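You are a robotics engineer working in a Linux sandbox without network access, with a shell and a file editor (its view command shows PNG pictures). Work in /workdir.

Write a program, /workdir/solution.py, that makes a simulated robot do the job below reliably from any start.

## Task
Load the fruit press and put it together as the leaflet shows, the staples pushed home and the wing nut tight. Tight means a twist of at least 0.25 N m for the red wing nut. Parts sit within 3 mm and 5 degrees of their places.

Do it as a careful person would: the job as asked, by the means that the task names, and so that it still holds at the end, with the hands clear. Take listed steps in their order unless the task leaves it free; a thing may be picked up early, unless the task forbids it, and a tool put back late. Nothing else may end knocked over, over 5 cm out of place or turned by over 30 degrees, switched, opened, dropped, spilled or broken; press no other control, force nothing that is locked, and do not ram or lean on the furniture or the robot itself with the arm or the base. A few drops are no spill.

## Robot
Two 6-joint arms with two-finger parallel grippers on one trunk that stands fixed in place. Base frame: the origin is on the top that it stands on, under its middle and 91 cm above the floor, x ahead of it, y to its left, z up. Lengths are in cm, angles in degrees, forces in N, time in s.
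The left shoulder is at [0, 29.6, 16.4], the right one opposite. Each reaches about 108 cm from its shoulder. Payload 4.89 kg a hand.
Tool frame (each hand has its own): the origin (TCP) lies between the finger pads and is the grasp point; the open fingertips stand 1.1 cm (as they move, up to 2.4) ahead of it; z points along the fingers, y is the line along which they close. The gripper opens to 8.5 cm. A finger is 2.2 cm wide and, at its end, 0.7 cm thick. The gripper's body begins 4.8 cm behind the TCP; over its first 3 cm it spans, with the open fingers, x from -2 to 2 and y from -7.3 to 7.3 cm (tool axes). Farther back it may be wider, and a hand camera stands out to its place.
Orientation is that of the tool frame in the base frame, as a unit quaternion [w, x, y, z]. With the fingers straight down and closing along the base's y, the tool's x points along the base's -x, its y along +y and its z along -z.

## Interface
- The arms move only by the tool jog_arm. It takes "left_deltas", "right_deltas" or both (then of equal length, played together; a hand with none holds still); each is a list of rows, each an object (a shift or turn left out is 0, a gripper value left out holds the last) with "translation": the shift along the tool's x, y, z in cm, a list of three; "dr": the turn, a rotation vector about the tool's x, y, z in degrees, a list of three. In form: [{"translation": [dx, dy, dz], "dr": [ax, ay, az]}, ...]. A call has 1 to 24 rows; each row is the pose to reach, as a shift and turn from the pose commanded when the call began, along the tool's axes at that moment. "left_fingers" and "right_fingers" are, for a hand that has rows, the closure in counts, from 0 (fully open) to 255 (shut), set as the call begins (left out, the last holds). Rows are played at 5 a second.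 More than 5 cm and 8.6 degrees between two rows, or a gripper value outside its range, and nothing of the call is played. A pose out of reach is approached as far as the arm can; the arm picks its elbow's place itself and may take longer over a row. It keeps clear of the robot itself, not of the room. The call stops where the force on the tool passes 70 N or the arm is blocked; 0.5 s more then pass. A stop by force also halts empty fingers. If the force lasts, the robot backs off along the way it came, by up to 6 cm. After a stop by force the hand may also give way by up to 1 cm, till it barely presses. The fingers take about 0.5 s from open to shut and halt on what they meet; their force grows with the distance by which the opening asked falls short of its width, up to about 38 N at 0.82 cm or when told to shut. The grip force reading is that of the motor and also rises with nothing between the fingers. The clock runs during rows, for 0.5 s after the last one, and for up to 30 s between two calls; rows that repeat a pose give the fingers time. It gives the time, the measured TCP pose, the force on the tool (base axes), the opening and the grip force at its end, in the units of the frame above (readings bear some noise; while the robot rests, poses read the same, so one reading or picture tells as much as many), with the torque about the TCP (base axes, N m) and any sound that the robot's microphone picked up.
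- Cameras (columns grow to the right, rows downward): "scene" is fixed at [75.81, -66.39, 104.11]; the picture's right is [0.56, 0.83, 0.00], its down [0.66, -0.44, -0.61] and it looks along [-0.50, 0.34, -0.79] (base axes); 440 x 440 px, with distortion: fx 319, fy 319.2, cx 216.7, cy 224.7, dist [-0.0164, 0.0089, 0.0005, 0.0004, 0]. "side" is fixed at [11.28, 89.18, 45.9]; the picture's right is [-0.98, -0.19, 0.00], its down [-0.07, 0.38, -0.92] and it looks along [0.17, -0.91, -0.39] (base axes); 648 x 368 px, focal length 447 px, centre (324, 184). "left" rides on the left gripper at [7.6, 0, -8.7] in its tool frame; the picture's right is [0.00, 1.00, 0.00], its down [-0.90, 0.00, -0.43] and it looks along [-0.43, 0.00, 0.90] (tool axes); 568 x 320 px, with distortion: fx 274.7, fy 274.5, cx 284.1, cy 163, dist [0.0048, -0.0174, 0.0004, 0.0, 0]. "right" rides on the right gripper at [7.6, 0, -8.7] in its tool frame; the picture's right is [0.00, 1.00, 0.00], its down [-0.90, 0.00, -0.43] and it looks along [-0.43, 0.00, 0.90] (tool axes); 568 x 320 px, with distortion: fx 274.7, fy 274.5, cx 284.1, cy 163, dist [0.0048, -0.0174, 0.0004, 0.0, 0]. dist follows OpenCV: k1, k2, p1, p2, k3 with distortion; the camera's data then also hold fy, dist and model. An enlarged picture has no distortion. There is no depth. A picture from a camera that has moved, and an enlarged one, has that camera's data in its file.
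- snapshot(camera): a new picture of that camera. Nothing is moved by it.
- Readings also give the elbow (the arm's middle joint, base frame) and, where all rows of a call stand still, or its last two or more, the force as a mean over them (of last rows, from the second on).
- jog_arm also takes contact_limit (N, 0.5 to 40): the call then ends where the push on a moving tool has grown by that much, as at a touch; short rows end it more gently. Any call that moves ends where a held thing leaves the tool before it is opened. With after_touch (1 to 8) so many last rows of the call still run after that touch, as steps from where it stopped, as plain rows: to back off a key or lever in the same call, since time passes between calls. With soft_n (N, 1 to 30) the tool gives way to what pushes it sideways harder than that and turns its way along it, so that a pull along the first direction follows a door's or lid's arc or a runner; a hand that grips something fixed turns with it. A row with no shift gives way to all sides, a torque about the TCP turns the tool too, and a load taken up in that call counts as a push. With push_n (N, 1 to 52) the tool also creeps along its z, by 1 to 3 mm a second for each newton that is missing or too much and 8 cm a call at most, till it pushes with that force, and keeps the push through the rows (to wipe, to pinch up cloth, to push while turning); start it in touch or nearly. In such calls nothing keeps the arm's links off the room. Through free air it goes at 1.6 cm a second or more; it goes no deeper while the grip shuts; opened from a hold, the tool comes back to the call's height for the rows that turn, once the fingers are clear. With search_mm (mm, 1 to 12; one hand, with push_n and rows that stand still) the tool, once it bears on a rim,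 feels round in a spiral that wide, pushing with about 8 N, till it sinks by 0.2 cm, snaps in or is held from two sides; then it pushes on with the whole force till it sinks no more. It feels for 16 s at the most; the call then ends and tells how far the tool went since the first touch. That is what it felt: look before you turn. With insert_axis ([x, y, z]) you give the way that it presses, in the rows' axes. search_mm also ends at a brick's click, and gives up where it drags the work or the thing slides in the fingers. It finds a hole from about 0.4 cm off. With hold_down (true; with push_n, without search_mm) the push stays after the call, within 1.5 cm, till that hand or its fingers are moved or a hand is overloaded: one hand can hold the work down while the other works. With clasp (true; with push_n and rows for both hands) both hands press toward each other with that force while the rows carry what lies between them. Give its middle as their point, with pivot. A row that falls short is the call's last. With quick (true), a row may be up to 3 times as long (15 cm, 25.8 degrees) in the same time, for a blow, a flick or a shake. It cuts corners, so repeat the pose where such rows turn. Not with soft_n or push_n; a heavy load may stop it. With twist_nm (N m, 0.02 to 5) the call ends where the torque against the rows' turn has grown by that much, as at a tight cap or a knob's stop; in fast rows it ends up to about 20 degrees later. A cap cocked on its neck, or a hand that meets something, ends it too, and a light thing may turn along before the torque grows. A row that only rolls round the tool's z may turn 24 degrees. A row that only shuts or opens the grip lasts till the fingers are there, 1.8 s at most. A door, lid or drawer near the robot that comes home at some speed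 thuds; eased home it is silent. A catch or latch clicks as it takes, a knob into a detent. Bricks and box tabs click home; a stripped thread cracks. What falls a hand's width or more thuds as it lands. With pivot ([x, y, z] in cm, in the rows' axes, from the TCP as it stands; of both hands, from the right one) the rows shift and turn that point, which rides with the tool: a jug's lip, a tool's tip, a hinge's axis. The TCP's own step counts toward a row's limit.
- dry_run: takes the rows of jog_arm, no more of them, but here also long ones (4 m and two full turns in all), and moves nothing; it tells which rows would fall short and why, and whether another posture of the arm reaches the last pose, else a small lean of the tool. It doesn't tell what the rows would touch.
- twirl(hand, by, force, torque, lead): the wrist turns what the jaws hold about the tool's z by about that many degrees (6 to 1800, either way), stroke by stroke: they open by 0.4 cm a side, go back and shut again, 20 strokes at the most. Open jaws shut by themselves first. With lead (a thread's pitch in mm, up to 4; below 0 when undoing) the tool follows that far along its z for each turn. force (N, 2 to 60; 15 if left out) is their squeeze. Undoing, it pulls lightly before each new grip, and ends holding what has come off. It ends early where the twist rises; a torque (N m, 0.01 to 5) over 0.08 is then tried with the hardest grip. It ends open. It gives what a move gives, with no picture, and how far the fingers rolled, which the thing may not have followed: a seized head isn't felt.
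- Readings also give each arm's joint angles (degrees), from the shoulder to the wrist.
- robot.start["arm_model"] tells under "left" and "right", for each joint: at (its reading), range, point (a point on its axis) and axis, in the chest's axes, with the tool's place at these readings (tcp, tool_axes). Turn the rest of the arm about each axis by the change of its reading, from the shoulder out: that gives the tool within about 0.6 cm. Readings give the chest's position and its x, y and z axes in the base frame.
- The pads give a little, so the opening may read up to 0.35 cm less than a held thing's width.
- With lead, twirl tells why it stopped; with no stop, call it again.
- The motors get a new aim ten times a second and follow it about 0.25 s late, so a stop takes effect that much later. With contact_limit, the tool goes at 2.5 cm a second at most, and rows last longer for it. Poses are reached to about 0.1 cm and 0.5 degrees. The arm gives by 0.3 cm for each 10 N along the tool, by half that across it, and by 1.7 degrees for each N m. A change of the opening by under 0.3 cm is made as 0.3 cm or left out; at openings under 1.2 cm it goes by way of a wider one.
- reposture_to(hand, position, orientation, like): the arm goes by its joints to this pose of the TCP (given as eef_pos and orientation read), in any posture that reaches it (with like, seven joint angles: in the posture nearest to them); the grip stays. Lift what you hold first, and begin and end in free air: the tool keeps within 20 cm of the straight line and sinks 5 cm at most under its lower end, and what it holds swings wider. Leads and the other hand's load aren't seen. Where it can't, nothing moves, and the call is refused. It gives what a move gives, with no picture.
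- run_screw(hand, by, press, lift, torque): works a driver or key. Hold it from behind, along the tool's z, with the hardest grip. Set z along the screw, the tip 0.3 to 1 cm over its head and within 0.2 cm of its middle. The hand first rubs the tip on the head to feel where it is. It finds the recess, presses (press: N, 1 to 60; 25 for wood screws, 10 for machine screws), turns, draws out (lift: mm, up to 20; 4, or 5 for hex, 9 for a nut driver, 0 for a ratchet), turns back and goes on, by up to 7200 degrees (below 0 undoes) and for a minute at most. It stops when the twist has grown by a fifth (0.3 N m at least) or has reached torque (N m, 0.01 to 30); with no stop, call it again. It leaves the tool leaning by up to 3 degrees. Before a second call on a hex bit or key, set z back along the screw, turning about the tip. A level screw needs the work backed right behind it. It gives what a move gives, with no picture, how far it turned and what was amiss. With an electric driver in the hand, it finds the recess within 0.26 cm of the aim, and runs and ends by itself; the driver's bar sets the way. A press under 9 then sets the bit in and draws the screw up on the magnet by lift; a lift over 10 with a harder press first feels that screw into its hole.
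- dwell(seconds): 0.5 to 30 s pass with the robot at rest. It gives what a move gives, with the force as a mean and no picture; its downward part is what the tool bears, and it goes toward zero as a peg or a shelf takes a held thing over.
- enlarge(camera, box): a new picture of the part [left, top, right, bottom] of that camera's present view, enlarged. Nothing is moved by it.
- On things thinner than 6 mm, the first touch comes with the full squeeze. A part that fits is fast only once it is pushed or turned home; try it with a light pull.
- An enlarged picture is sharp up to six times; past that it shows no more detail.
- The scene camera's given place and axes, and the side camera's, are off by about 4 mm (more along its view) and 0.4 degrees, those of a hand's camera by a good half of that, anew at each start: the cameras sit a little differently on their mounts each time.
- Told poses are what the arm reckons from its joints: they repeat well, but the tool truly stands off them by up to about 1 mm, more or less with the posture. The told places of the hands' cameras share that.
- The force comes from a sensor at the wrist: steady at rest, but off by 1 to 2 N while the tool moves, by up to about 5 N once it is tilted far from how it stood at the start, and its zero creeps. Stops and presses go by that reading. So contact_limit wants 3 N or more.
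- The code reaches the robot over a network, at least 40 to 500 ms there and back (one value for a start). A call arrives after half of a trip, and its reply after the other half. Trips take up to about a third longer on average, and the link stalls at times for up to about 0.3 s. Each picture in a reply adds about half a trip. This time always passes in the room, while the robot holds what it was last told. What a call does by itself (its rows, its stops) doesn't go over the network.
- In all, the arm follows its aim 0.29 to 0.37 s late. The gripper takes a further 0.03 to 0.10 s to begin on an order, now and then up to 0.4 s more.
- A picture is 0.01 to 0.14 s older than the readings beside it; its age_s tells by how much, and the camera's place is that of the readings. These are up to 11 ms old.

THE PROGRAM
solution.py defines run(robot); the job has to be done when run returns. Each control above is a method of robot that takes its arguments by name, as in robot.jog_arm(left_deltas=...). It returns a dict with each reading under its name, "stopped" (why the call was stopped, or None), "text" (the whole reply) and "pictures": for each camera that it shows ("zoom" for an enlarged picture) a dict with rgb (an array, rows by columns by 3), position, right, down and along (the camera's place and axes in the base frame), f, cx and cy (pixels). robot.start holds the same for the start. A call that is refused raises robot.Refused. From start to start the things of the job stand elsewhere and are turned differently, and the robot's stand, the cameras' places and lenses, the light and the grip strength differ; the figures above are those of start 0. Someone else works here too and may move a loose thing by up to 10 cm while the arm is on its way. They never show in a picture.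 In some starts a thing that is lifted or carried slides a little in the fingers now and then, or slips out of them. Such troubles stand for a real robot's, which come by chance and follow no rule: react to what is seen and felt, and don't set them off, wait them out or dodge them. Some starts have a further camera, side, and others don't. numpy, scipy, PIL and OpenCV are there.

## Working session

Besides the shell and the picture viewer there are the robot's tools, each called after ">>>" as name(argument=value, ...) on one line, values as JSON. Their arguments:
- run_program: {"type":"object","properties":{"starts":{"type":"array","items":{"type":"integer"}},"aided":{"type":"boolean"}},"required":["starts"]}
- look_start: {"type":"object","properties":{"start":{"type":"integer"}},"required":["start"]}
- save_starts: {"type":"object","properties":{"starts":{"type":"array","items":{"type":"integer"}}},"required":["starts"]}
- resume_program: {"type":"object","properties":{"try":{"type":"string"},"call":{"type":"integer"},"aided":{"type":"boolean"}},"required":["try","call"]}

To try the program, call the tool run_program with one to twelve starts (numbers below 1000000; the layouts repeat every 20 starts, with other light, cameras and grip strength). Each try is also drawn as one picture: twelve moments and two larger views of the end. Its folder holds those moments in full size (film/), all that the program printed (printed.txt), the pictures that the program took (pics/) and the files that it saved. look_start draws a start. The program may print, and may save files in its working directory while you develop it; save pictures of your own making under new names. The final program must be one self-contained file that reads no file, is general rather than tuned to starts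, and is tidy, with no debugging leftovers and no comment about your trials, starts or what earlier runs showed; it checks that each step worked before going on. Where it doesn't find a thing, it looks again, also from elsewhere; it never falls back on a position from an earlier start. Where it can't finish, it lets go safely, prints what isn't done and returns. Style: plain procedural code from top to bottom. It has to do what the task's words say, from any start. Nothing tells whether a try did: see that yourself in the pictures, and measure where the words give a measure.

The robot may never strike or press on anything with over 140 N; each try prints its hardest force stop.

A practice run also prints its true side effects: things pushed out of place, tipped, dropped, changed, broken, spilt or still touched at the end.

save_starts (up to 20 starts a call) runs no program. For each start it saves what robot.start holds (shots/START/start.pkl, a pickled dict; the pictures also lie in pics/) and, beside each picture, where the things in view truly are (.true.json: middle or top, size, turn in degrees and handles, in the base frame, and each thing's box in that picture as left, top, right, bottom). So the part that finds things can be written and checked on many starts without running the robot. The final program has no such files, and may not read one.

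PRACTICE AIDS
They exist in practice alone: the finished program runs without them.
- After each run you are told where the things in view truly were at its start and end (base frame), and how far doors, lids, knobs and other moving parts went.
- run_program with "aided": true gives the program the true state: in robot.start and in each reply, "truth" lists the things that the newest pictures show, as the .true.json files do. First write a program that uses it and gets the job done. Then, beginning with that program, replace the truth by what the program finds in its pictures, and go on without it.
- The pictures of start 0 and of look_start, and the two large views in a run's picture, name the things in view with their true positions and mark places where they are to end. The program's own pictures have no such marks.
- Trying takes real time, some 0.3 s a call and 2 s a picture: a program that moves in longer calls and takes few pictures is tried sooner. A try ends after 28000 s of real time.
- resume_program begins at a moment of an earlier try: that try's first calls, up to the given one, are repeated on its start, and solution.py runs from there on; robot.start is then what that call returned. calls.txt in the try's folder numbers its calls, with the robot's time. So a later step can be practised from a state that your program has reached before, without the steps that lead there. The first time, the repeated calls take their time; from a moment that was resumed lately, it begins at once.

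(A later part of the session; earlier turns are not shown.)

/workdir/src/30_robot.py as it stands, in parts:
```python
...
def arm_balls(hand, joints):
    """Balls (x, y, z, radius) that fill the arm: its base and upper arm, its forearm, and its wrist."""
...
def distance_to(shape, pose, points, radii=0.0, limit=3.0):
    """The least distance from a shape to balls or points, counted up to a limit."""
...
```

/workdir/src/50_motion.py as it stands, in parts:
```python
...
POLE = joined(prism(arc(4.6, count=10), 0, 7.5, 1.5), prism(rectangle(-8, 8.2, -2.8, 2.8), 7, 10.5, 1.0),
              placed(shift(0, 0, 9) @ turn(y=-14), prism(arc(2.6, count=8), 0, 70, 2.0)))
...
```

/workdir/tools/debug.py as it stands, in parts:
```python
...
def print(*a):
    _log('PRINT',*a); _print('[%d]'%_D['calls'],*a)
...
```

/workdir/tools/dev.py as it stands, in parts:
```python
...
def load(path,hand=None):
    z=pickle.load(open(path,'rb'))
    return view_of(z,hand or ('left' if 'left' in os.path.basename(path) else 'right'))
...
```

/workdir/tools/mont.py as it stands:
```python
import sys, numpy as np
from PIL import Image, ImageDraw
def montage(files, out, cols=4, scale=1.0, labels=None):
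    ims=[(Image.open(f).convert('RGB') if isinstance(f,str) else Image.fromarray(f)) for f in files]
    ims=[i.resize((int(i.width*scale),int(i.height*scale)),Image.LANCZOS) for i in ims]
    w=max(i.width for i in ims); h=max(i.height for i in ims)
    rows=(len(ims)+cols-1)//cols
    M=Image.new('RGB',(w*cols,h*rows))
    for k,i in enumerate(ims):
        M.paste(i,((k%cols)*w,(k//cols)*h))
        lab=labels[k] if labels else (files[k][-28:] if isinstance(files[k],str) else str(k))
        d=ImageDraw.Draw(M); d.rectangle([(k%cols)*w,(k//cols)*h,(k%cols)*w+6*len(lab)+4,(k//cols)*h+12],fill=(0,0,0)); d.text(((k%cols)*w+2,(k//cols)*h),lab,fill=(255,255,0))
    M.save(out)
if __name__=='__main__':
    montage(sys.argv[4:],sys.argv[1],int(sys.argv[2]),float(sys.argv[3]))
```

```bash
cd /workdir; cat src/45_finding.py; cat tools/build.py tools/mk.sh tools/lg.sh tools/dev.py tools/sub.py tools/j.py tools/p_dry.py
```

```text
# ---------------------------------------------------------------- finding things in wide views

CELL, LAYER, LAYERS, BINS = 0.4, 0.6, 21, 8
CORNER, CELLS, RIM = np.array([0.0, -62.0]), (190, 310), 60

# Hue with its spread, and the range of saturation.
COLOURS = {'green': (132, 30, 0.3, 3), 'pale': (61, 15, 0.33, 0.7), 'wood': (48, 14, 0.55, 1.3), 'brown': (35, 10, 0.6, 1.4),
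           'red': (8, 16, 0.9, 4), 'yellow': (72, 14, 0.7, 3), 'any': (0, 9999, -1, 9)}

# How many there are, their colour, the angle after which they repeat, how far they may lean, and how they can lie.
KINDS = {
    'pan': (1, 'green', 360, 0, [turn()]),
    'board': (2, 'any', 180, 0, [turn()]),
    'plate': (1, 'red', 0, 30, [turn(), turn(x=180)]),
    'nut': (1, 'red', 180, 15, [turn(), turn(x=180), turn(x=90), turn(x=-90)]),
    'washer': (1, 'yellow', 0, 15, [turn()]),
    'staple': (2, 'red', 360, 0, [turn(), turn(y=90), turn(x=90), turn(x=180)]),
    'moon': (2, 'wood', 360, 30, [turn(), turn(x=180), turn(x=90)]),
    'bag': (2, 'pale', 360, 30, [turn(), turn(x=90), turn(x=-90)]),
    'half': (2, 'wood', 360, 30, [turn(), turn(x=-90), turn(x=90)]),
    'block': (2, 'brown', 180, 15, [turn(), turn(y=90), turn(x=90)]),
}


def likeness(tones, colour):
    hue, spread, low, high = COLOURS[colour]
    off = wrapped(np.degrees(np.arctan2(tones[..., 2], tones[..., 1])) - hue) / spread
    saturation = np.hypot(tones[..., 1], tones[..., 2])
    return np.clip(1 + np.minimum(saturation - low, high - saturation) / (0.25 * abs(low)), 0, 1) / (1 + off ** 4)


def cue_maps(view):
    """For each pixel: how near it is to an edge in each level direction and in any, and how like each colour it is (0 to 255)."""
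    by_column, by_row = (STEP * slope for slope in slopes_of(view, 1.0))
    xx, yy, xy = (by_column ** 2).sum(2), (by_row ** 2).sum(2), (by_column * by_row).sum(2)
    rise, angle = np.hypot(xx - yy, 2 * xy) ** 0.5, np.arctan2(2 * xy, xx - yy) / 2
    pixels = np.dstack(np.meshgrid(*map(np.arange, rise.shape[::-1])))
    across = np.dstack([np.cos(angle), np.sin(angle)])
    crest = (rise >= sampled(rise, pixels + across)) & (rise >= sampled(rise, pixels - across))
    strength = crest * rise ** 3 / (rise ** 3 + 0.11 ** 3)
    normal = np.dstack([across, -(across * (pixels - view['centre'])).sum(2) / view['f']]) @ camera_of(view)[:3, :3].T
    heading = np.degrees(np.arctan2(normal[..., 1], normal[..., 0]))
    maps = np.dstack([strength * np.clip(1.5 - np.abs(wrapped(heading - 180 * b / BINS, 180)) / 20, 0, 1) for b in range(BINS)])
    maps = cv2.GaussianBlur(cv2.dilate(maps.astype(np.float32), np.ones((3, 3))), (0, 0), 1.1)
    maps = np.maximum(maps - 0.7 * cv2.blur(maps.mean(2), (15, 15))[..., None], 0)
    tones = tones_of(view, 0.8)
    return [cv2.convertScaleAbs(cue * view['free'], alpha=255)
            for cue in (*np.moveaxis(maps, 2, 0), maps.max(2), *[likeness(tones, colour) for colour in COLOURS])]


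def cue_volume(views):
    """By height, cue and place over the table: how well the views agree on that cue there (0 to 255)."""
    total = np.zeros((LAYERS, BINS + 1 + len(COLOURS), *CELLS), np.uint16)
    for view in views:
        maps = cue_maps(view)
        lens = np.array([[view['f'], 0, view['centre'][0]], [0, view['f'], view['centre'][1]], [0, 0, 1]])
        for layer in range(LAYERS):
            warp = lens @ inv(camera_of(view))[:3] @ [[0, CELL, CORNER[0]], [CELL, 0, CORNER[1]], [0, 0, layer * LAYER], [0, 0, 1]]
            places = np.tensordot(warp, [*np.indices(CELLS)[::-1], np.ones(CELLS)], 1)
            pixels = cv2.convertMaps(*np.float32(np.clip(places[:2] / np.maximum(places[2], 1), -9, 9999)), cv2.CV_16SC2)
            weight = np.uint16(np.clip((75 - places[2]) / 25, 0, 1) * (places[2] > 5) * 16)
            for cue, sums in zip(maps, total[layer]):
                sums += weight * cv2.remap(cue, *pixels, cv2.INTER_LINEAR)
    volume = np.zeros((*total.shape[:2], CELLS[0] + 2 * RIM, CELLS[1] + 2 * RIM), np.uint8)
    for cues, sums in zip(volume, total):
        cues[:, RIM:-RIM, RIM:-RIM] = sums / (sums[-1] / np.float32(255) + 8)
    return volume


def upper_edges(shape, pose, count):
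    """Some edges that show from above, and points on the faces just inside them."""
    edges = placed(pose, {'solids': [], 'edges': facing_edges(shape, moved(inv(pose), (0, 0, 200)))})['edges']
    edges = edges[(np.maximum(edges[:, 8], edges[:, 11]) > 0.5) & (edges[:, 2] < LAYER * LAYERS)]
    edges = edges[np.linspace(0, len(edges) - 1, min(len(edges), count)).astype(int)]
    return edges, edges[:, :3] - 0.35 * unit((edges[:, 6:9] + edges[:, 9:12]) * (1, 1, 0))


def postures(kind, rest):
    """The ways in which a kind may lie so and lean, before its turn about the vertical."""
    shape, lean = SHAPES[kind], KINDS[kind][3]
    leans = [turn(*xy) for angle in range(15, lean + 1, 15) for xy in arc(angle, count=4 + angle // 5)]
    bases = {'staple': (0, BOARD_TOP, 1.6), 'washer': (0, BOARD_TOP, 2.0), 'pan': (0,), 'board': (0,)}
    for leaning, base in [(turn(), base) for base in bases.get(kind, (0, BOARD_TOP))] + [(leaning, 0) for leaning in leans]:
        pose = leaning @ rest @ shift(*-shape['middle'])
        yield shift(z=base - moved(pose, shape['edges'][:, :3])[:, 2].min()) @ pose, 1 - tilt_of(leaning) / 400


def summed(volume, points, cues):
    """For each place over the table, the mean of the cues at these points around it."""
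    total = np.zeros(CELLS, np.uint16)
    cells = np.clip((points / (CELL, CELL, LAYER)).round().astype(int) + (RIM, RIM, 0), 0, (2 * RIM, 2 * RIM, LAYERS - 1))
    for (i, j, layer), cue in zip(cells, np.broadcast_to(cues, len(cells))):
        total += volume[layer, cue, i:i + CELLS[0], j:j + CELLS[1]]
    return total.astype(np.float32) / np.float32(255 * len(cells))


def likely_poses(volume, kind, count, rest):
    """The poses at which a kind agrees best with the volume: a few for each of the best places."""
    shape, colour, poses, maps = SHAPES[kind], BINS + 1 + list(COLOURS).index(KINDS[kind][1]), [], []
    for posture, odds in postures(kind, rest):
        edges, inside = upper_edges(shape, posture, int(30 + 4 * shape['reach']))
        best, best_yaw = np.zeros(CELLS, np.float32), np.zeros(CELLS, np.float32)
        for yaw in np.arange(0, KINDS[kind][2] or 1, 9 if shape['reach'] < 12 else 3):
            bins = ((np.degrees(np.arctan2(edges[:, 3], -edges[:, 4])) + yaw) * BINS / 180).round().astype(int) % BINS
            score = summed(volume, moved(turn(z=yaw), edges[:, :3]), np.where(np.abs(edges[:, 5]) < 0.6, bins, BINS))
            score *= 0.25 + summed(volume, moved(turn(z=yaw), inside[::3]), colour)
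            np.copyto(best_yaw, yaw, where=score > best)
            np.maximum(best, score, out=best)
        poses.append((posture, best_yaw))
        maps.append(best * odds)
    maps, found = np.array(maps), []
    overall = maps.max(0)
    for _ in range(count):
        i, j = np.unravel_index(overall.argmax(), CELLS)
        first = np.maximum((i - 5, j - 5), 0)
        around, group = maps[:, first[0]:i + 6, first[1]:j + 6], []
        for number in np.argsort(-around.max((1, 2)))[:3]:
            cell = first + np.unravel_index(around[number].argmax(), around.shape[1:])
            group.append(shift(*CORNER + cell * CELL) @ turn(z=poses[number][1][tuple(cell)]) @ poses[number][0])
        found.append(group)
        overall[max(i - 7, 0):i + 8, max(j - 7, 0):j + 8] = 0
    return found
"""build.py [extra files...]: concatenates src/NN_*.py and the extras into solution.py"""
import glob, sys
open('/workdir/solution.py','w').write(''.join(open(f).read() for f in sorted(glob.glob('/workdir/src/[0-9]*.py'))+sys.argv[1:]).rstrip()+'\n')
#!/bin/bash
# mk.sh [state.pkl] [extra.py]: debug build
cd /workdir
if [ -n "$1" ] && [ "$1" != "-" ]; then echo "RESUME='/workdir/$1'" > /tmp/res.py; else echo "RESUME=None" > /tmp/res.py; fi
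python3 tools/build.py tools/debug.py /tmp/res.py $2 && python3 tools/names.py
#!/bin/bash
# lg.sh RUN from to [grep -v pattern]: log lines between two call numbers, shortened
awk -v a=$2 -v b=$3 '{n=substr($1,2)+0; if (substr($1,1,1)=="[" && n>=a && n<=b) print}' /workdir/runs/$1/log.txt | grep -vE "${4:-stock| pan |agreement}" | sed -E 's/ +/ /g; s/\[ /[/g; s/ \]/]/g; s/true yaw/ty/; s/; the commanded.*//; s/stopped in row//' | cut -c1-${5:-200}
import glob, json, pickle, sys, time, os
sys.path.insert(0,'/workdir/tools')
from mont import montage
for _f in sorted(glob.glob('/workdir/src/[0-9]*.py')):
    exec(compile(open(_f).read(), _f, 'exec'))
np.set_printoptions(precision=2, suppress=True, linewidth=170)
KIND={'fruit press pan':'pan','press basket half':'half','basket staple':'staple','apple pulp bag':'bag','half moon board':'moon','pressing block':'block','pressure plate':'plate','brass thrust washer':'washer','red wing nut':'nut','fruit press leaflet':'leaflet'}
def truth(i):
    seen={}
    for f in glob.glob(f'/workdir/shots/{i%20}/pics/*.true.json'):
        for t in json.load(open(f))['things']:
            if t['name'] in KIND: seen[(t['name'],tuple(t['centre']))]=dict(t,kind=KIND[t['name']])
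    return list(seen.values())
def true_pose(t):
    R=turn(z=t['yaw']); m=SHAPES[t['kind']]['middle'] if t['kind']!='pan' else np.array([0,-1.25,9.5])
    return shift(*t['centre'])@R@shift(*-m)
def load(path,hand=None):
    z=pickle.load(open(path,'rb'))
    return view_of(z,hand or ('left' if 'left' in os.path.basename(path) else 'right'))
def overlay(view,items,k=2,gam=0.7,blockers=(),crop=None):
    im=cv2.resize((255*(view['rgb']/255.)**gam).astype(np.uint8),None,fx=k,fy=k,interpolation=cv2.INTER_CUBIC)
    allp=[]
    for shape,pose in items:
        e=visible_edges(shape,pose,view,blockers)
        px=(projected(view,moved(pose,e[:,:3]))[0]+0.5)*k-0.5; allp.append(px)
        for p in px: cv2.circle(im,(int(p[0]*16),int(p[1]*16)),14,(0,255,255),-1,cv2.LINE_AA,4)
    if crop and len(np.vstack(allp)):
        p=np.vstack(allp); lo=np.maximum(p.min(0)-crop,0).astype(int); hi=(p.max(0)+crop).astype(int); im=im[lo[1]:hi[1],lo[0]:hi[0]]
    return im[::-1,::-1].copy()
SHOULDER.update(left=np.array([6,42,16.4]),right=np.array([6,-42,16.4]))
def free_mask(view):
    free=np.ones(view['rgb'].shape[:2],np.float32)
    tool=view['told']@inv(CAMERA)
    g=gripper_shape(OPEN); pts=g['edges'][:,:3]
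    for planes in g['solids'][3:-1]:
        p=pts[np.abs(depth_outside(planes,pts))<0.02]
        if len(p): cv2.fillConvexPoly(free,cv2.convexHull(projected(view,moved(tool,p))[0].astype(np.int32)),0)
    return cv2.erode(free,np.ones((9,9)))
def survey_views(s):
    V=[load(f'runs/006_start{s}/{h}{j}.pkl') for h in ('left','right') for j in range(5)]
    for v in V: v['free']=free_mask(v)
    return V,[load(f'runs/006_start{s}/{h}{j}_pan.pkl') for h in ('left','right') for j in (1,2,4)]
STARTS=[0,1,3,4,5,6,8,9,10,12,13,14]
def revive(v):
    rgb=v['rgb'] if v['rgb'].ndim==3 else cv2.imdecode(v['rgb'],1)
    return {**v,'rgb':rgb,'slopes':{},**({'free':np.float32(v['free'])} if 'free' in v else {})}
def undump(f):
    d=pickle.load(open(f,'rb')); d['views']=[revive(v) for v in d['views']]
    for G,k in ((THINGS,'things'),(HELD,'held'),(MOUNT,'mount'),(READING,'reading')): G.clear(); G.update(d[k])
    return d
def err(T,kind,pose):
    c=moved(pose,SHAPES[kind]['middle'] if kind!='pan' else (0,-1.25,9.5))
    L=[x for x in T if KIND.get(x['name'])==kind]
    if not L: return np.full(3,np.nan),None
    x=min(L,key=lambda x:norm(c-x['centre'])); return c-x['centre'],x
"""sub(file, old, new): exact single replacement in a source file"""
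def sub(f,old,new,n=1):
    p='/workdir/'+f if '/' in f else '/workdir/src/'+f
    s=open(p).read()
    assert s.count(old)>=1 and (n==0 or s.count(old)==n), (f,old[:60],s.count(old))
    open(p,'w').write(s.replace(old,new))
def between(f,a,b,new):
    p='/workdir/'+f if '/' in f else '/workdir/src/'+f
    s=open(p).read(); i=s.index(a); j=s.index(b,i+1) if b else len(s)
    open(p,'w').write(s[:i]+new+s[j:])
"""j.py RUN scale n1 n2...: stacks debug overlays into v/a.png"""
import sys,glob,cv2,numpy as np
ims=[cv2.imread(f) for n in sys.argv[3:] for f in sorted(glob.glob('/workdir/runs/%s/d%03d_*.jpg'%(sys.argv[1],int(n))))]
w=max(i.shape[1] for i in ims)
im=np.vstack([np.pad(i,((0,2),(0,w-i.shape[1]),(0,0))) for i in ims]); k=float(sys.argv[2])
cv2.imwrite('/workdir/v/a.png',cv2.resize(im,None,fx=k,fy=k,interpolation=cv2.INTER_AREA))

def run(robot):
    import pickle
    np.set_printoptions(precision=2,suppress=True)
    begin(robot)
    THINGS['unseen'] = {'kind': 'unseen', 'pose': np.eye(4)}
    park(robot,'right'); park(robot,'left')
    del THINGS['unseen']
    L=shift(40,5,36)@turn(x=-55)@DOWN
    R=shift(40,-16,40)@turn(x=45)@DOWN
    travel(robot,'left',L); travel(robot,'right',R)
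    dice=np.random.default_rng(1); out=[]
    for gaps in ((2.2,4.0),(8.5,8.5)):
      set_fingers(robot,'left',gaps[0]); set_fingers(robot,'right',gaps[1])
      for n in range(110):
        while True:
            goal=shift(*moved(L,(0,0,1.5))+dice.normal(size=3)*1.5)@turn(x=dice.uniform(-10,80))@turn(y=dice.uniform(-40,40))@turn(z=dice.uniform(-100,100))@DOWN
            js=[joints_for('right',goal@shift(z=-b)) for b in (12,0)]
            if all(allowed(j,10) for j in js) and body_room('right',js[0],gaps[1],joints_now('left'),gaps[0])>2.9: break
        start=goal@shift(z=-12); base=tool_pose('right')
        v=rotation_vector(inv(base)@start)
        poses=[shift(*(start-base)[:3,3]*t)@base@turn(*v*t) for t in (.25,.5,.75,1)]+[goal@shift(z=-b) for b in np.linspace(9.5,0,20)]
        steps=[inv(base)@p for p in poses]
        r=robot.dry_run(right_deltas=[{'translation':s[:3,3].tolist(),'dr':rotation_vector(s).tolist()} for s in steps])
        out.append((gaps,poses,joints_now('left'),tool_pose('left'),r['text']))
    pickle.dump((out,SHOULDER),open('dry.pkl','wb'))
    park(robot,'right'); park(robot,'left')
    goal=shift(28.46,-36.84,10.05)@turn(z=-21)@DOWN
    travel(robot,'right',shift(z=6)@goal); print(joints_now('right'))
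    for z in (0,-2,-4,-6,-8):
        glide(robot,'right',shift(z=z)@goal,1.0); print(z,tool_pose('right')[:3,3],joints_now('right'),READING['text'][:0],[v for k,v in READING.items() if 'right hand out' in k])
        if tool_pose('right')[2,3]<4.8: break
    goal=shift(24,-38,12)@DOWN
    glide(robot,'right',shift(z=5)@tool_pose('right'),1.0)
    glide(robot,'right',goal,1.0); print(tool_pose('right')[:3,3],joints_now('right')); print(READING['text'][:900])
    glide(robot,'right',shift(18,-38,12)@DOWN,1.0); print(tool_pose('right')[:3,3],joints_now('right')); print([v for k,v in READING.items() if 'right hand out' in k])
    glide(robot,'right',shift(x=3)@tool_pose('right'),1.0); print(tool_pose('right')[:3,3],joints_now('right'))
```

```bash
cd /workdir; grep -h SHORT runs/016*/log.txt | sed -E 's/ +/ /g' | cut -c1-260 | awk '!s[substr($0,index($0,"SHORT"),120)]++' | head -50
```

```text
[2 2s] SHORT left row 10 (row 10: the arm would meet the robot's body; short by 0.7 cm and 2.0 degrees) [ -43.2 -51.8 120.6 70.8 91.8 -118.2] [-60.1 -20.1 100.1 80. 89.8 -30.1] room 3.0 ['run', 'run', 'build', 'survey', 'survey', 'sweep']
[21 35s] SHORT right row 13 (row 13: the arm would meet the robot's body; short by 1.0 cm and 4.0 degrees) [ -50. -52.6 122. 71.2 91.7 -117.1] [-60.2 -20.2 100.2 80.2 89.8 -30.4] room 3.0 ['run', 'run', 'build', 'survey', 'survey', 'sweep']
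[2 2s] SHORT left row 15 (row 15: the arm would meet the robot's body; short by 1.6 cm and 3.0 degrees) [ -40.6 -53.3 121.9 70.5 91.8 -122.5] [-60.2 -20.1 100.1 80. 89.7 -30.6] room 3.0 ['run', 'run', 'build', 'survey', 'survey', 'sweep']
[21 37s] SHORT right row 13 (row 13: the arm would meet the robot's body; short by 1.0 cm and 4.0 degrees) [ -49.8 -52.5 122. 71.2 91.9 -117.1] [-60. -19.8 99.8 79.8 90. -30.3] room 3.0 ['run', 'run', 'build', 'survey', 'survey', 'sweep']
[2 2s] SHORT left row 14 (row 14: the arm would meet the robot's body; short by 1.9 cm and 4.0 degrees) [ -40.7 -53.4 122.2 70.9 91.7 -122.2] [-59.9 -19.9 99.9 79.8 90.1 -30.2] room 3.0 ['run', 'run', 'build', 'survey', 'survey', 'sweep']
[21 35s] SHORT right row 13 (row 13: the arm would meet the robot's body; short by 1.0 cm and 4.0 degrees) [ -49.7 -52.6 122.1 71.4 91.5 -116.3] [-60. -19.9 99.8 79.8 90.1 -30.3] room 3.0 ['run', 'run', 'build', 'survey', 'survey', 'sweep']
[388 940s] SHORT right row 7 (row 7: the arm would meet the other arm; short by 1.9 cm and 2.0 degrees) [-64.2 -20.4 100.3 80.1 90.4 -32.1] [ 82.7 31.1 100.8 163.8 116.5 26.9] room -0.3 ['survey', 'survey', 'sweep', 'park', 'travel', 'travel']
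[390 943s] SHORT right row 6 (row 6: the arm would meet the other arm; short by 0.5 cm and 1.0 degrees) [-63.8 -21.8 100.5 81.9 91.9 -37.3] [ 82.7 31.1 100.8 163.8 116.5 26.9] room -0.6 ['survey', 'survey', 'sweep', 'park', 'travel', 'travel']
[392 947s] SHORT right row 4 (row 4: the arm would meet the other arm; short by 1.7 cm and 3.0 degrees) [-64.1 -22. 99.2 83.4 86.7 -34.6] [ 82.7 31.1 100.8 163.8 116.5 26.9] room -0.6 ['survey', 'survey', 'sweep', 'park', 'travel', 'travel']
[394 950s] SHORT right row 1 (row 1: the arm would meet the other arm; short by 1.8 cm and 4.0 degrees) [-64.2 -22. 99. 83.4 86.7 -34.2] [ 82.7 31.1 100.8 163.8 116.5 26.9] room -0.6 ['survey', 'survey', 'sweep', 'park', 'travel', 'travel']
[396 969s] SHORT right row 6 (row 6: the arm would meet the other arm; short by 1.2 cm and 1.0 degrees) [-64.4 -17.4 98.6 86.1 88.3 -36.8] [ 82.7 31.1 100.8 163.8 116.5 26.9] room 0.1 ['survey', 'survey', 'sweep', 'park', 'travel', 'travel']
[398 972s] SHORT right row 3 (row 3: the arm would meet the other arm; short by 1.8 cm and 3.0 degrees) [-64.2 -20.9 98.2 82.4 87.3 -36.9] [ 82.7 31.1 100.8 163.8 116.5 26.9] room -0.4 ['survey', 'survey', 'sweep', 'park', 'travel', 'travel']
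[562 1476s] SHORT left row 13 (row 13: the arm would meet the robot's body; short by 0.9 cm and 4.0 degrees) [ -49.7 -52.8 122. 71. 91.7 -117.1] [-60.4 -19.8 99.7 79.7 89.7 -30.2] room 3.0 ['run', 'run', 'build', 'survey', 'survey', 'sweep']
[581 1509s] SHORT right row 13 (row 13: the arm would meet the robot's body; short by 1.0 cm and 4.0 degrees) [ -49.4 -52.3 121.8 71.1 91.9 -116.3] [-60.1 -19.8 99.8 79.7 89.8 -30.2] room 3.0 ['run', 'run', 'build', 'survey', 'survey', 'sweep']
[656 1791s] SHORT right row 7 (row 7: the arm would meet the other arm; short by 1.9 cm and 2.0 degrees) [-64.3 -20.1 100. 79.9 90.2 -32. ] [ 82.7 31.1 100.7 163.5 116.3 26.6] room -0.3 ['survey', 'survey', 'sweep', 'park', 'travel', 'travel']
[658 1794s] SHORT right row 10 (row 10: the arm would meet the other arm; short by 2.6 cm and 5.0 degrees) [-65. -11.3 104.3 84.3 78.5 -47.7] [ 82.7 31. 100.8 163.5 116.3 26.6] room 1.0 ['survey', 'survey', 'sweep', 'park', 'travel', 'travel']
[660 1799s] SHORT right row 10 (row 10: the arm would meet the other arm; short by 2.0 cm and 4.0 degrees) [-64.2 -20. 98.6 82. 86.5 -31. ] [ 82.7 31. 100.7 163.5 116.3 26.6] room -0.3 ['survey', 'survey', 'sweep', 'park', 'travel', 'travel']
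[761 2128s] SHORT right row 7 (row 7: the arm would meet the other arm; short by 1.8 cm and 1.0 degrees) [-64.1 -20. 99.8 79.8 90.2 -31.9] [ 82.8 31.1 100.7 163.3 116.7 27.4] room -0.2 ['survey', 'survey', 'sweep', 'park', 'travel', 'travel']
[763 2132s] SHORT right row 18 (row 18: the arm would meet the other arm; short by 1.0 cm and 4.0 degrees) [-64.8 -10.8 102.8 75.5 93.2 -1.4] [ 82.8 31.1 100.7 163.3 116.6 27.4] room 1.1 ['survey', 'survey', 'sweep', 'park', 'travel', 'travel']
[765 2138s] SHORT right row 9 (row 9: the arm would meet the other arm; short by 2.1 cm and 5.0 degrees) [-64.2 -20.8 95.4 70.2 92.3 -22.9] [ 82.8 31.1 100.6 163.3 116.6 27.4] room -0.4 ['survey', 'survey', 'sweep', 'park', 'travel', 'travel']
[767 2142s] SHORT right row 2 (row 2: the arm would meet the other arm; short by 1.5 cm and 4.0 degrees) [-64.3 -20.7 95.9 70.9 91.8 -24.3] [ 82.8 31.1 100.7 163.3 116.6 27.4] room -0.3 ['survey', 'survey', 'sweep', 'park', 'travel', 'travel']
[769 2160s] SHORT right row 18 (row 18: the arm would meet the other arm; short by 1.0 cm and 6.0 degrees) [-64.1 -21.5 102. 78.2 87.6 -22.7] [ 82.8 31.1 100.7 163.3 116.6 27.4] room -0.4 ['survey', 'survey', 'sweep', 'park', 'travel', 'travel']
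[771 2166s] SHORT right row 14 (row 14: the arm would meet the other arm; short by 2.7 cm and 4.0 degrees) [-64.3 -19.6 100.1 82. 89.8 -30.1] [ 82.8 31.1 100.7 163.3 116.6 27.4] room -0.1 ['survey', 'survey', 'sweep', 'park', 'travel', 'travel']
[779 2192s] SHORT left row 13 (row 13: the arm would meet the robot's body; short by 1.0 cm and 4.0 degrees) [ -50.3 -52.7 121.9 70.8 91.4 -117.4] [-59.7 -20. 100.1 80.2 90.4 -29.6] room 3.0 ['run', 'run', 'build', 'survey', 'survey', 'sweep']
[796 2222s] SHORT right row 13 (row 13: the arm would meet the robot's body; short by 0.9 cm and 4.0 degrees) [ -50.4 -52.8 122.1 71.1 91.4 -117.3] [-60.2 -20. 100.1 79.8 89.8 -30. ] room 3.0 ['run', 'run', 'build', 'survey', 'survey', 'sweep']
[862 2484s] SHORT right row 7 (row 7: the arm would meet the other arm; short by 1.8 cm and 1.0 degrees) [-64.1 -20. 100.1 80.1 90.1 -32. ] [ 82.9 31.2 100.8 163.7 116.9 27.2] room -0.2 ['survey', 'survey', 'sweep', 'park', 'travel', 'travel']
[864 2487s] SHORT right row 10 (row 10: the arm would meet the other arm; short by 3.5 cm and 6.0 degrees) [-63.9 -20.5 98.9 82.2 89.9 -38.5] [ 82.9 31.2 100.8 163.7 116.9 27.2] room -0.3 ['survey', 'survey', 'sweep', 'park', 'travel', 'travel']
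[866 2492s] SHORT right row 7 (row 7: the arm would meet the other arm; short by 4.1 cm and 7.0 degrees) [-64.1 -19.8 95.4 79.5 93.1 -25.2] [ 82.9 31.2 100.8 163.7 116.9 27.2] room -0.1 ['survey', 'survey', 'sweep', 'park', 'travel', 'travel']
[965 2820s] SHORT right row 14 (row 14: the arm would meet the other arm; short by 3.2 cm and 3.0 degrees) [-67.7 -20.3 99.7 79.7 89.8 -34. ] [ 82.6 31. 100.7 163.3 116.1 -153. ] room -2.9 ['survey', 'survey', 'sweep', 'park', 'travel', 'travel']
[967 2825s] SHORT right row 10 (row 10: the arm would meet the other arm; short by 2.2 cm and 8.0 degrees) [-69.9 -23.6 100.3 73.7 88. -21.9] [ 82.7 31. 100.7 163.3 116.1 -153. ] room -3.1 ['survey', 'survey', 'sweep', 'park', 'travel', 'travel']
[969 2830s] SHORT right row 5 (row 5: the arm would meet the other arm; short by 3.8 cm and 6.0 degrees) [-67.6 -18.4 97.6 76.2 89.8 -30.8] [ 82.7 31. 100.7 163.3 116.1 -153. ] room -2.5 ['survey', 'survey', 'sweep', 'park', 'travel', 'travel']
[971 2833s] SHORT right row 2 (row 2: the arm would meet the other arm; short by 3.8 cm and 6.0 degrees) [-67.2 -18.1 97.2 75.9 90.3 -30.4] [ 82.7 31. 100.7 163.3 116.1 -153. ] room -2.5 ['run', 'run', 'stand_back', 'park', 'travel', 'travel']
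[973 2850s] SHORT right row 5 (row 5: the arm would meet the other arm; short by 3.8 cm and 6.0 degrees) [-69. -22.8 97.8 75.8 90.7 -29.4] [ 82.7 31. 100.7 163.3 116.1 -153. ] room -3.1 ['run', 'run', 'stand_back', 'park', 'travel', 'travel']
[975 2853s] SHORT right row 6 (row 6: the arm would meet the other arm; short by 0.9 cm and 2.0 degrees) [-67.3 -17.4 101.4 71. 90.9 -38.6] [ 82.7 31. 100.7 163.3 116.1 -153. ] room -2.4 ['run', 'run', 'stand_back', 'park', 'travel', 'travel']
[977 2856s] SHORT left row 14 (row 14: the arm would meet the other arm; short by 2.0 cm and 5.0 degrees) [ 74.4 21.4 110.5 170.4 103.9 -113.4] [-70.2 -16.5 102.1 67.8 90.7 -41.6] room 1.4 ['run', 'run', 'stand_back', 'park', 'travel', 'travel']
[2 4s] SHORT left row 14 (row 14: the arm would meet the robot's body; short by 0.9 cm and 2.0 degrees) [ -39.9 -54.9 123.5 70.8 91.6 -121.7] [-60.1 -20.1 100.1 80. 89.8 -30.3] room 3.0 ['run', 'run', 'build', 'survey', 'survey', 'sweep']
[21 38s] SHORT right row 13 (row 13: the arm would meet the robot's body; short by 1.1 cm and 5.0 degrees) [ -49. -52.4 122.1 71.6 92.1 -115.7] [-60. -20. 100. 80. 90. -30.2] room 3.0 ['run', 'run', 'build', 'survey', 'survey', 'sweep']
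[2 4s] SHORT left row 15 (row 15: the arm would meet the robot's body; short by 1.7 cm and 4.0 degrees) [ -40.3 -53.1 122.5 71.4 92. -122.1] [-60. -20. 100. 80. 89.9 -29.9] room 3.0 ['run', 'run', 'build', 'survey', 'survey', 'sweep']
[19 40s] SHORT right row 13 (row 13: the arm would meet the robot's body; short by 1.1 cm and 5.0 degrees) [ -50.4 -53. 122.1 71.2 91.6 -116.8] [-60. -19.9 99.9 80.1 90. -30.1] room 3.0 ['run', 'run', 'build', 'survey', 'survey', 'sweep']
[2 3s] SHORT left row 12 (row 12: the arm would meet the robot's body; short by 0.6 cm and 1.0 degrees) [ -40.9 -53.4 122.8 71.4 91.6 -121.1] [-59.8 -20.1 100.1 80.2 90.2 -29.9] room 3.0 ['run', 'run', 'build', 'survey', 'survey', 'sweep']
[19 35s] SHORT right row 13 (row 13: the arm would meet the robot's body; short by 1.0 cm and 4.0 degrees) [ -50.2 -52.7 121.9 70.9 91.4 -117.1] [-60. -20.1 100.2 80.1 90. -30. ] room 3.0 ['run', 'run', 'build', 'survey', 'survey', 'sweep']
[2 3s] SHORT left row 15 (row 15: the arm would meet the robot's body; short by 3.7 cm and 6.0 degrees) [ -43.1 -51.6 114.3 64.6 92. -127.4] [-59.9 -20.1 100.1 80.1 90. -30.1] room 3.0 ['run', 'run', 'build', 'survey', 'survey', 'sweep']
[21 37s] SHORT right row 13 (row 13: the arm would meet the robot's body; short by 0.9 cm and 4.0 degrees) [ -49.1 -52.4 121.9 71.1 91.8 -116.5] [-60.3 -19.9 99.8 79.5 89.8 -30.3] room 3.0 ['run', 'run', 'build', 'survey', 'survey', 'sweep']
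[2 2s] SHORT left row 14 (row 14: the arm would meet the robot's body; short by 1.9 cm and 4.0 degrees) [ -40.8 -53.4 122.7 71.5 91.7 -122.1] [-60. -19.9 99.9 79.8 90. -30.1] room 3.0 ['run', 'run', 'build', 'survey', 'survey', 'sweep']
[21 38s] SHORT right row 13 (row 13: the arm would meet the robot's body; short by 1.1 cm and 5.0 degrees) [ -49.3 -52.3 122. 71.5 91.8 -115.6] [-60. -20. 100. 80. 89.9 -30.1] room 3.0 ['run', 'run', 'build', 'survey', 'survey', 'sweep']
[375 846s] SHORT left row 6 (row 6: the arm would meet the robot's body; short by 0.5 cm and 1.0 degrees) [ -38.4 -57.6 140.2 90.8 90.5 -156. ] [-60. -20. 100.1 80.1 90. -30.3] room 3.0 ['examine', 'views_around', 'take_viewpoint', 'travel', 'travel']
[377 850s] SHORT left row 5 (row 5: the arm would meet the robot's body; short by 3.1 cm and 8.0 degrees) [ -38.7 -64.3 141.5 92.7 100.9 -159.1] [-60.1 -20.1 100.1 80.1 90. -30.3] room 3.0 ['examine', 'views_around', 'take_viewpoint', 'travel', 'travel']
[379 854s] SHORT left row 12 (row 12: the arm would meet the robot's body; short by 0.4 cm and 1.0 degrees) [ -38.6 -63.8 141.6 91.2 93. -160.2] [-60.1 -20. 100.1 80.2 90. -30.3] room 3.0 ['examine', 'views_around', 'take_viewpoint', 'travel', 'travel']
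[427 982s] SHORT left row 7 (row 7: the arm would meet the robot's body; short by 1.0 cm and 1.0 degrees) [ -38.8 -56.6 139.3 90.6 90.6 -159.2] [-59.8 -20. 100.1 80.4 90.1 -30. ] room 3.0 ['examine', 'views_around', 'take_viewpoint', 'travel', 'travel']
[429 986s] SHORT left row 4 (row 4: the arm would meet the robot's body; short by 1.6 cm and 3.0 degrees) [ -38.3 -58.8 140.2 90.5 91.4 -163.9] [-59.8 -20.1 100.1 80.4 90.1 -30. ] room 3.0 ['examine', 'views_around', 'take_viewpoint', 'travel', 'travel']
```

View /workdir/start0/pics/000_scene.png

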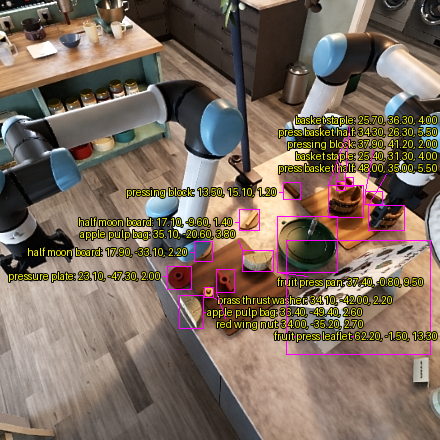

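View /workdir/start0/pics/000_side.png

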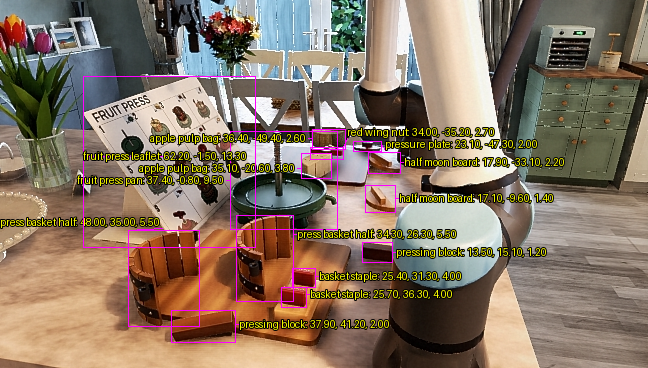

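```bash
cd /workdir; cat > /tmp/t1.py <<'E'
exec(open('/workdir/tools/dev.py').read())
import re,glob
for f in sorted(glob.glob('runs/016*/log.txt')):
    st=f.split('start')[1].split('/')[0]
    for l in open(f):
        if 'SHORT' in l and "robot's body" in l:
            h=l.split('SHORT ')[1].split()[0]
            j=np.array([float(x) for x in re.findall(r'\[([^\]]*)\]',l)[1].split()])
            inner,mid,out=arm_balls(h,j)
            d=[distance_to(POLE,np.eye(4),b[None,:3],b[3],9) for b in inner]
            k=int(np.argmin(d))
            print(st,h,j,'min %.2f'%min(d),k,inner[k])
E
python3 /tmp/t1.py | awk 'NR<12 || NR>28'; python3 - <<'E'
import pickle,glob
for s in (0,4,6,10):
    d=pickle.load(open(f'/workdir/shots/{s}/start.pkl','rb'))
    print(s,d['chest position'],d['arm_model']['left']['point'][0],d['arm_model']['right']['point'][0],d['chest axes'])
E
```

```text
34 left [ -43.2  -51.8  120.6   70.8   91.8 -118.2] min -1.01 10 [-8.08  8.2  42.68  6.3 ]
34 right [ -50.   -52.6  122.    71.2   91.7 -117.1] min -1.19 10 [-4.21 -6.49 42.21  6.3 ]
38 left [ -40.6  -53.3  121.9   70.5   91.8 -122.5] min -0.19 10 [-10.11   8.44  41.8    6.3 ]
38 right [ -49.8  -52.5  122.    71.2   91.9 -117.1] min -1.16 10 [-4.31 -6.56 42.27  6.3 ]
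40 left [ -40.7  -53.4  122.2   70.9   91.7 -122.2] min -0.25 10 [-10.09   8.38  41.74   6.3 ]
40 right [ -49.7  -52.6  122.1   71.4   91.5 -116.3] min -1.21 10 [-4.4  -6.55 42.21  6.3 ]
40 left [ -49.7  -52.8  122.    71.    91.7 -117.1] min -1.31 10 [-4.46  6.48 42.1   6.3 ]
40 right [ -49.4  -52.3  121.8   71.1   91.9 -116.3] min -1.08 10 [-4.49 -6.71 42.39  6.3 ]
40 left [ -50.3  -52.7  121.9   70.8   91.4 -117.4] min -1.22 10 [-4.05  6.41 42.15  6.3 ]
40 right [ -50.4  -52.8  122.1   71.1   91.4 -117.3] min -1.26 10 [-4.02 -6.35 42.1   6.3 ]
44 left [ -39.9  -54.9  123.5   70.8   91.6 -121.7] min 0.02 10 [-11.05   8.19  40.84   6.3 ]
70 left [ -38.7  -57.6  140.1   90.9   90.1 -156.3] min 0.45 10 [-12.63   7.86  39.17   6.3 ]
70 left [ -40.1  -54.4  141.8   95.7   88.7 -166.6] min -0.04 10 [-10.77   8.27  41.14   6.3 ]
70 left [ -41.4  -52.   140.1   93.7   92.  -162.2] min -0.45 10 [-9.2   8.6  42.57  6.3 ]
70 left [ -38.7  -57.9  140.2   90.8   90.3 -156.2] min 0.44 10 [-12.72   7.78  38.98   6.3 ]
70 left [ -39.   -55.9  138.1   95.    89.1 -157.2] min 0.40 10 [-11.91   8.2   40.23   6.3 ]
70 left [ -38.6  -59.4  141.2   90.7   91.1 -164.3] min 0.41 10 [-13.23   7.45  38.03   6.3 ]
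70 left [ -38.8  -58.1  140.1   90.3   90.7 -156.4] min 0.37 10 [-12.72   7.7   38.86   6.3 ]
70 left [ -39.9  -54.5  134.7   89.    88.7 -151.7] min 0.05 10 [-10.92   8.3   41.08   6.3 ]
70 left [ -39.5  -55.7  137.9   94.7   88.2 -165.3] min 0.16 10 [-11.55   8.09  40.35   6.3 ]
70 left [ -49.8  -52.7  122.    70.8   91.6 -117.5] min -1.25 10 [-4.36  6.5  42.15  6.3 ]
70 right [ -49.8  -52.6  121.9   71.1   91.6 -116.8] min -1.20 10 [-4.34 -6.53 42.21  6.3 ]
70 left [ -38.5  -57.2  139.5   90.6   90.9 -158.6] min 0.58 10 [-12.62   8.02  39.42   6.3 ]
70 left [ -54.5  -53.6  134.8  101.8   81.  -138.6] min -0.81 10 [-1.65  5.44 41.62  6.3 ]
70 left [ -38.5  -56.4  138.8   88.7   85.2 -148.9] min 0.63 10 [-12.37   8.22  39.92   6.3 ]
70 left [ -38.9  -57.7  140.    90.5   89.7 -156.2] min 0.34 10 [-12.54   7.77  39.11   6.3 ]
70 left [ -43.9  -51.6  128.3   92.    83.9 -132.4] min -0.91 10 [-7.6  8.1 42.8  6.3]
70 left [ -38.6  -59.9  142.1   88.7   90.  -162.8] min 0.39 10 [-13.38   7.34  37.71   6.3 ]
70 left [ -38.6  -57.8  140.1   90.5   90.4 -155.7] min 0.49 10 [-12.75   7.84  39.05   6.3 ]
70 left [ -39.   -63.3  142.1   93.4   91.6 -159.2] min 0.45 10 [-14.07   6.45  35.5    6.3 ]
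70 left [ -40.8  -52.7  147.2  110.5   96.4 -151.5] min -0.23 10 [-9.79  8.55 42.15  6.3 ]
0 [-0.02, 0.01, 16.4] [6.0, 42.0, 0.0] [6.0, -42.0, 0.0] [[1.0, -0.0002, 0.0], [0.0002, 1.0, 0.0], [0.0, 0.0, 1.0]]
4 [-0.01, 0.0, 16.4] [6.0, 42.0, 0.0] [6.0, -42.0, 0.0] [[1.0, 0.0, 0.0], [0.0, 1.0, 0.0], [0.0, 0.0, 1.0]]
6 [0.01, 0.01, 16.4] [6.0, 42.0, 0.0] [6.0, -42.0, 0.0] [[1.0, -0.0002, 0.0], [0.0002, 1.0, 0.0], [0.0, 0.0, 1.0]]
10 [-0.0, -0.02, 16.4] [6.0, 42.0, 0.0] [6.0, -42.0, 0.0] [[1.0, 0.0, 0.0], [0.0, 1.0, 0.0], [0.0, 0.0, 1.0]]
```

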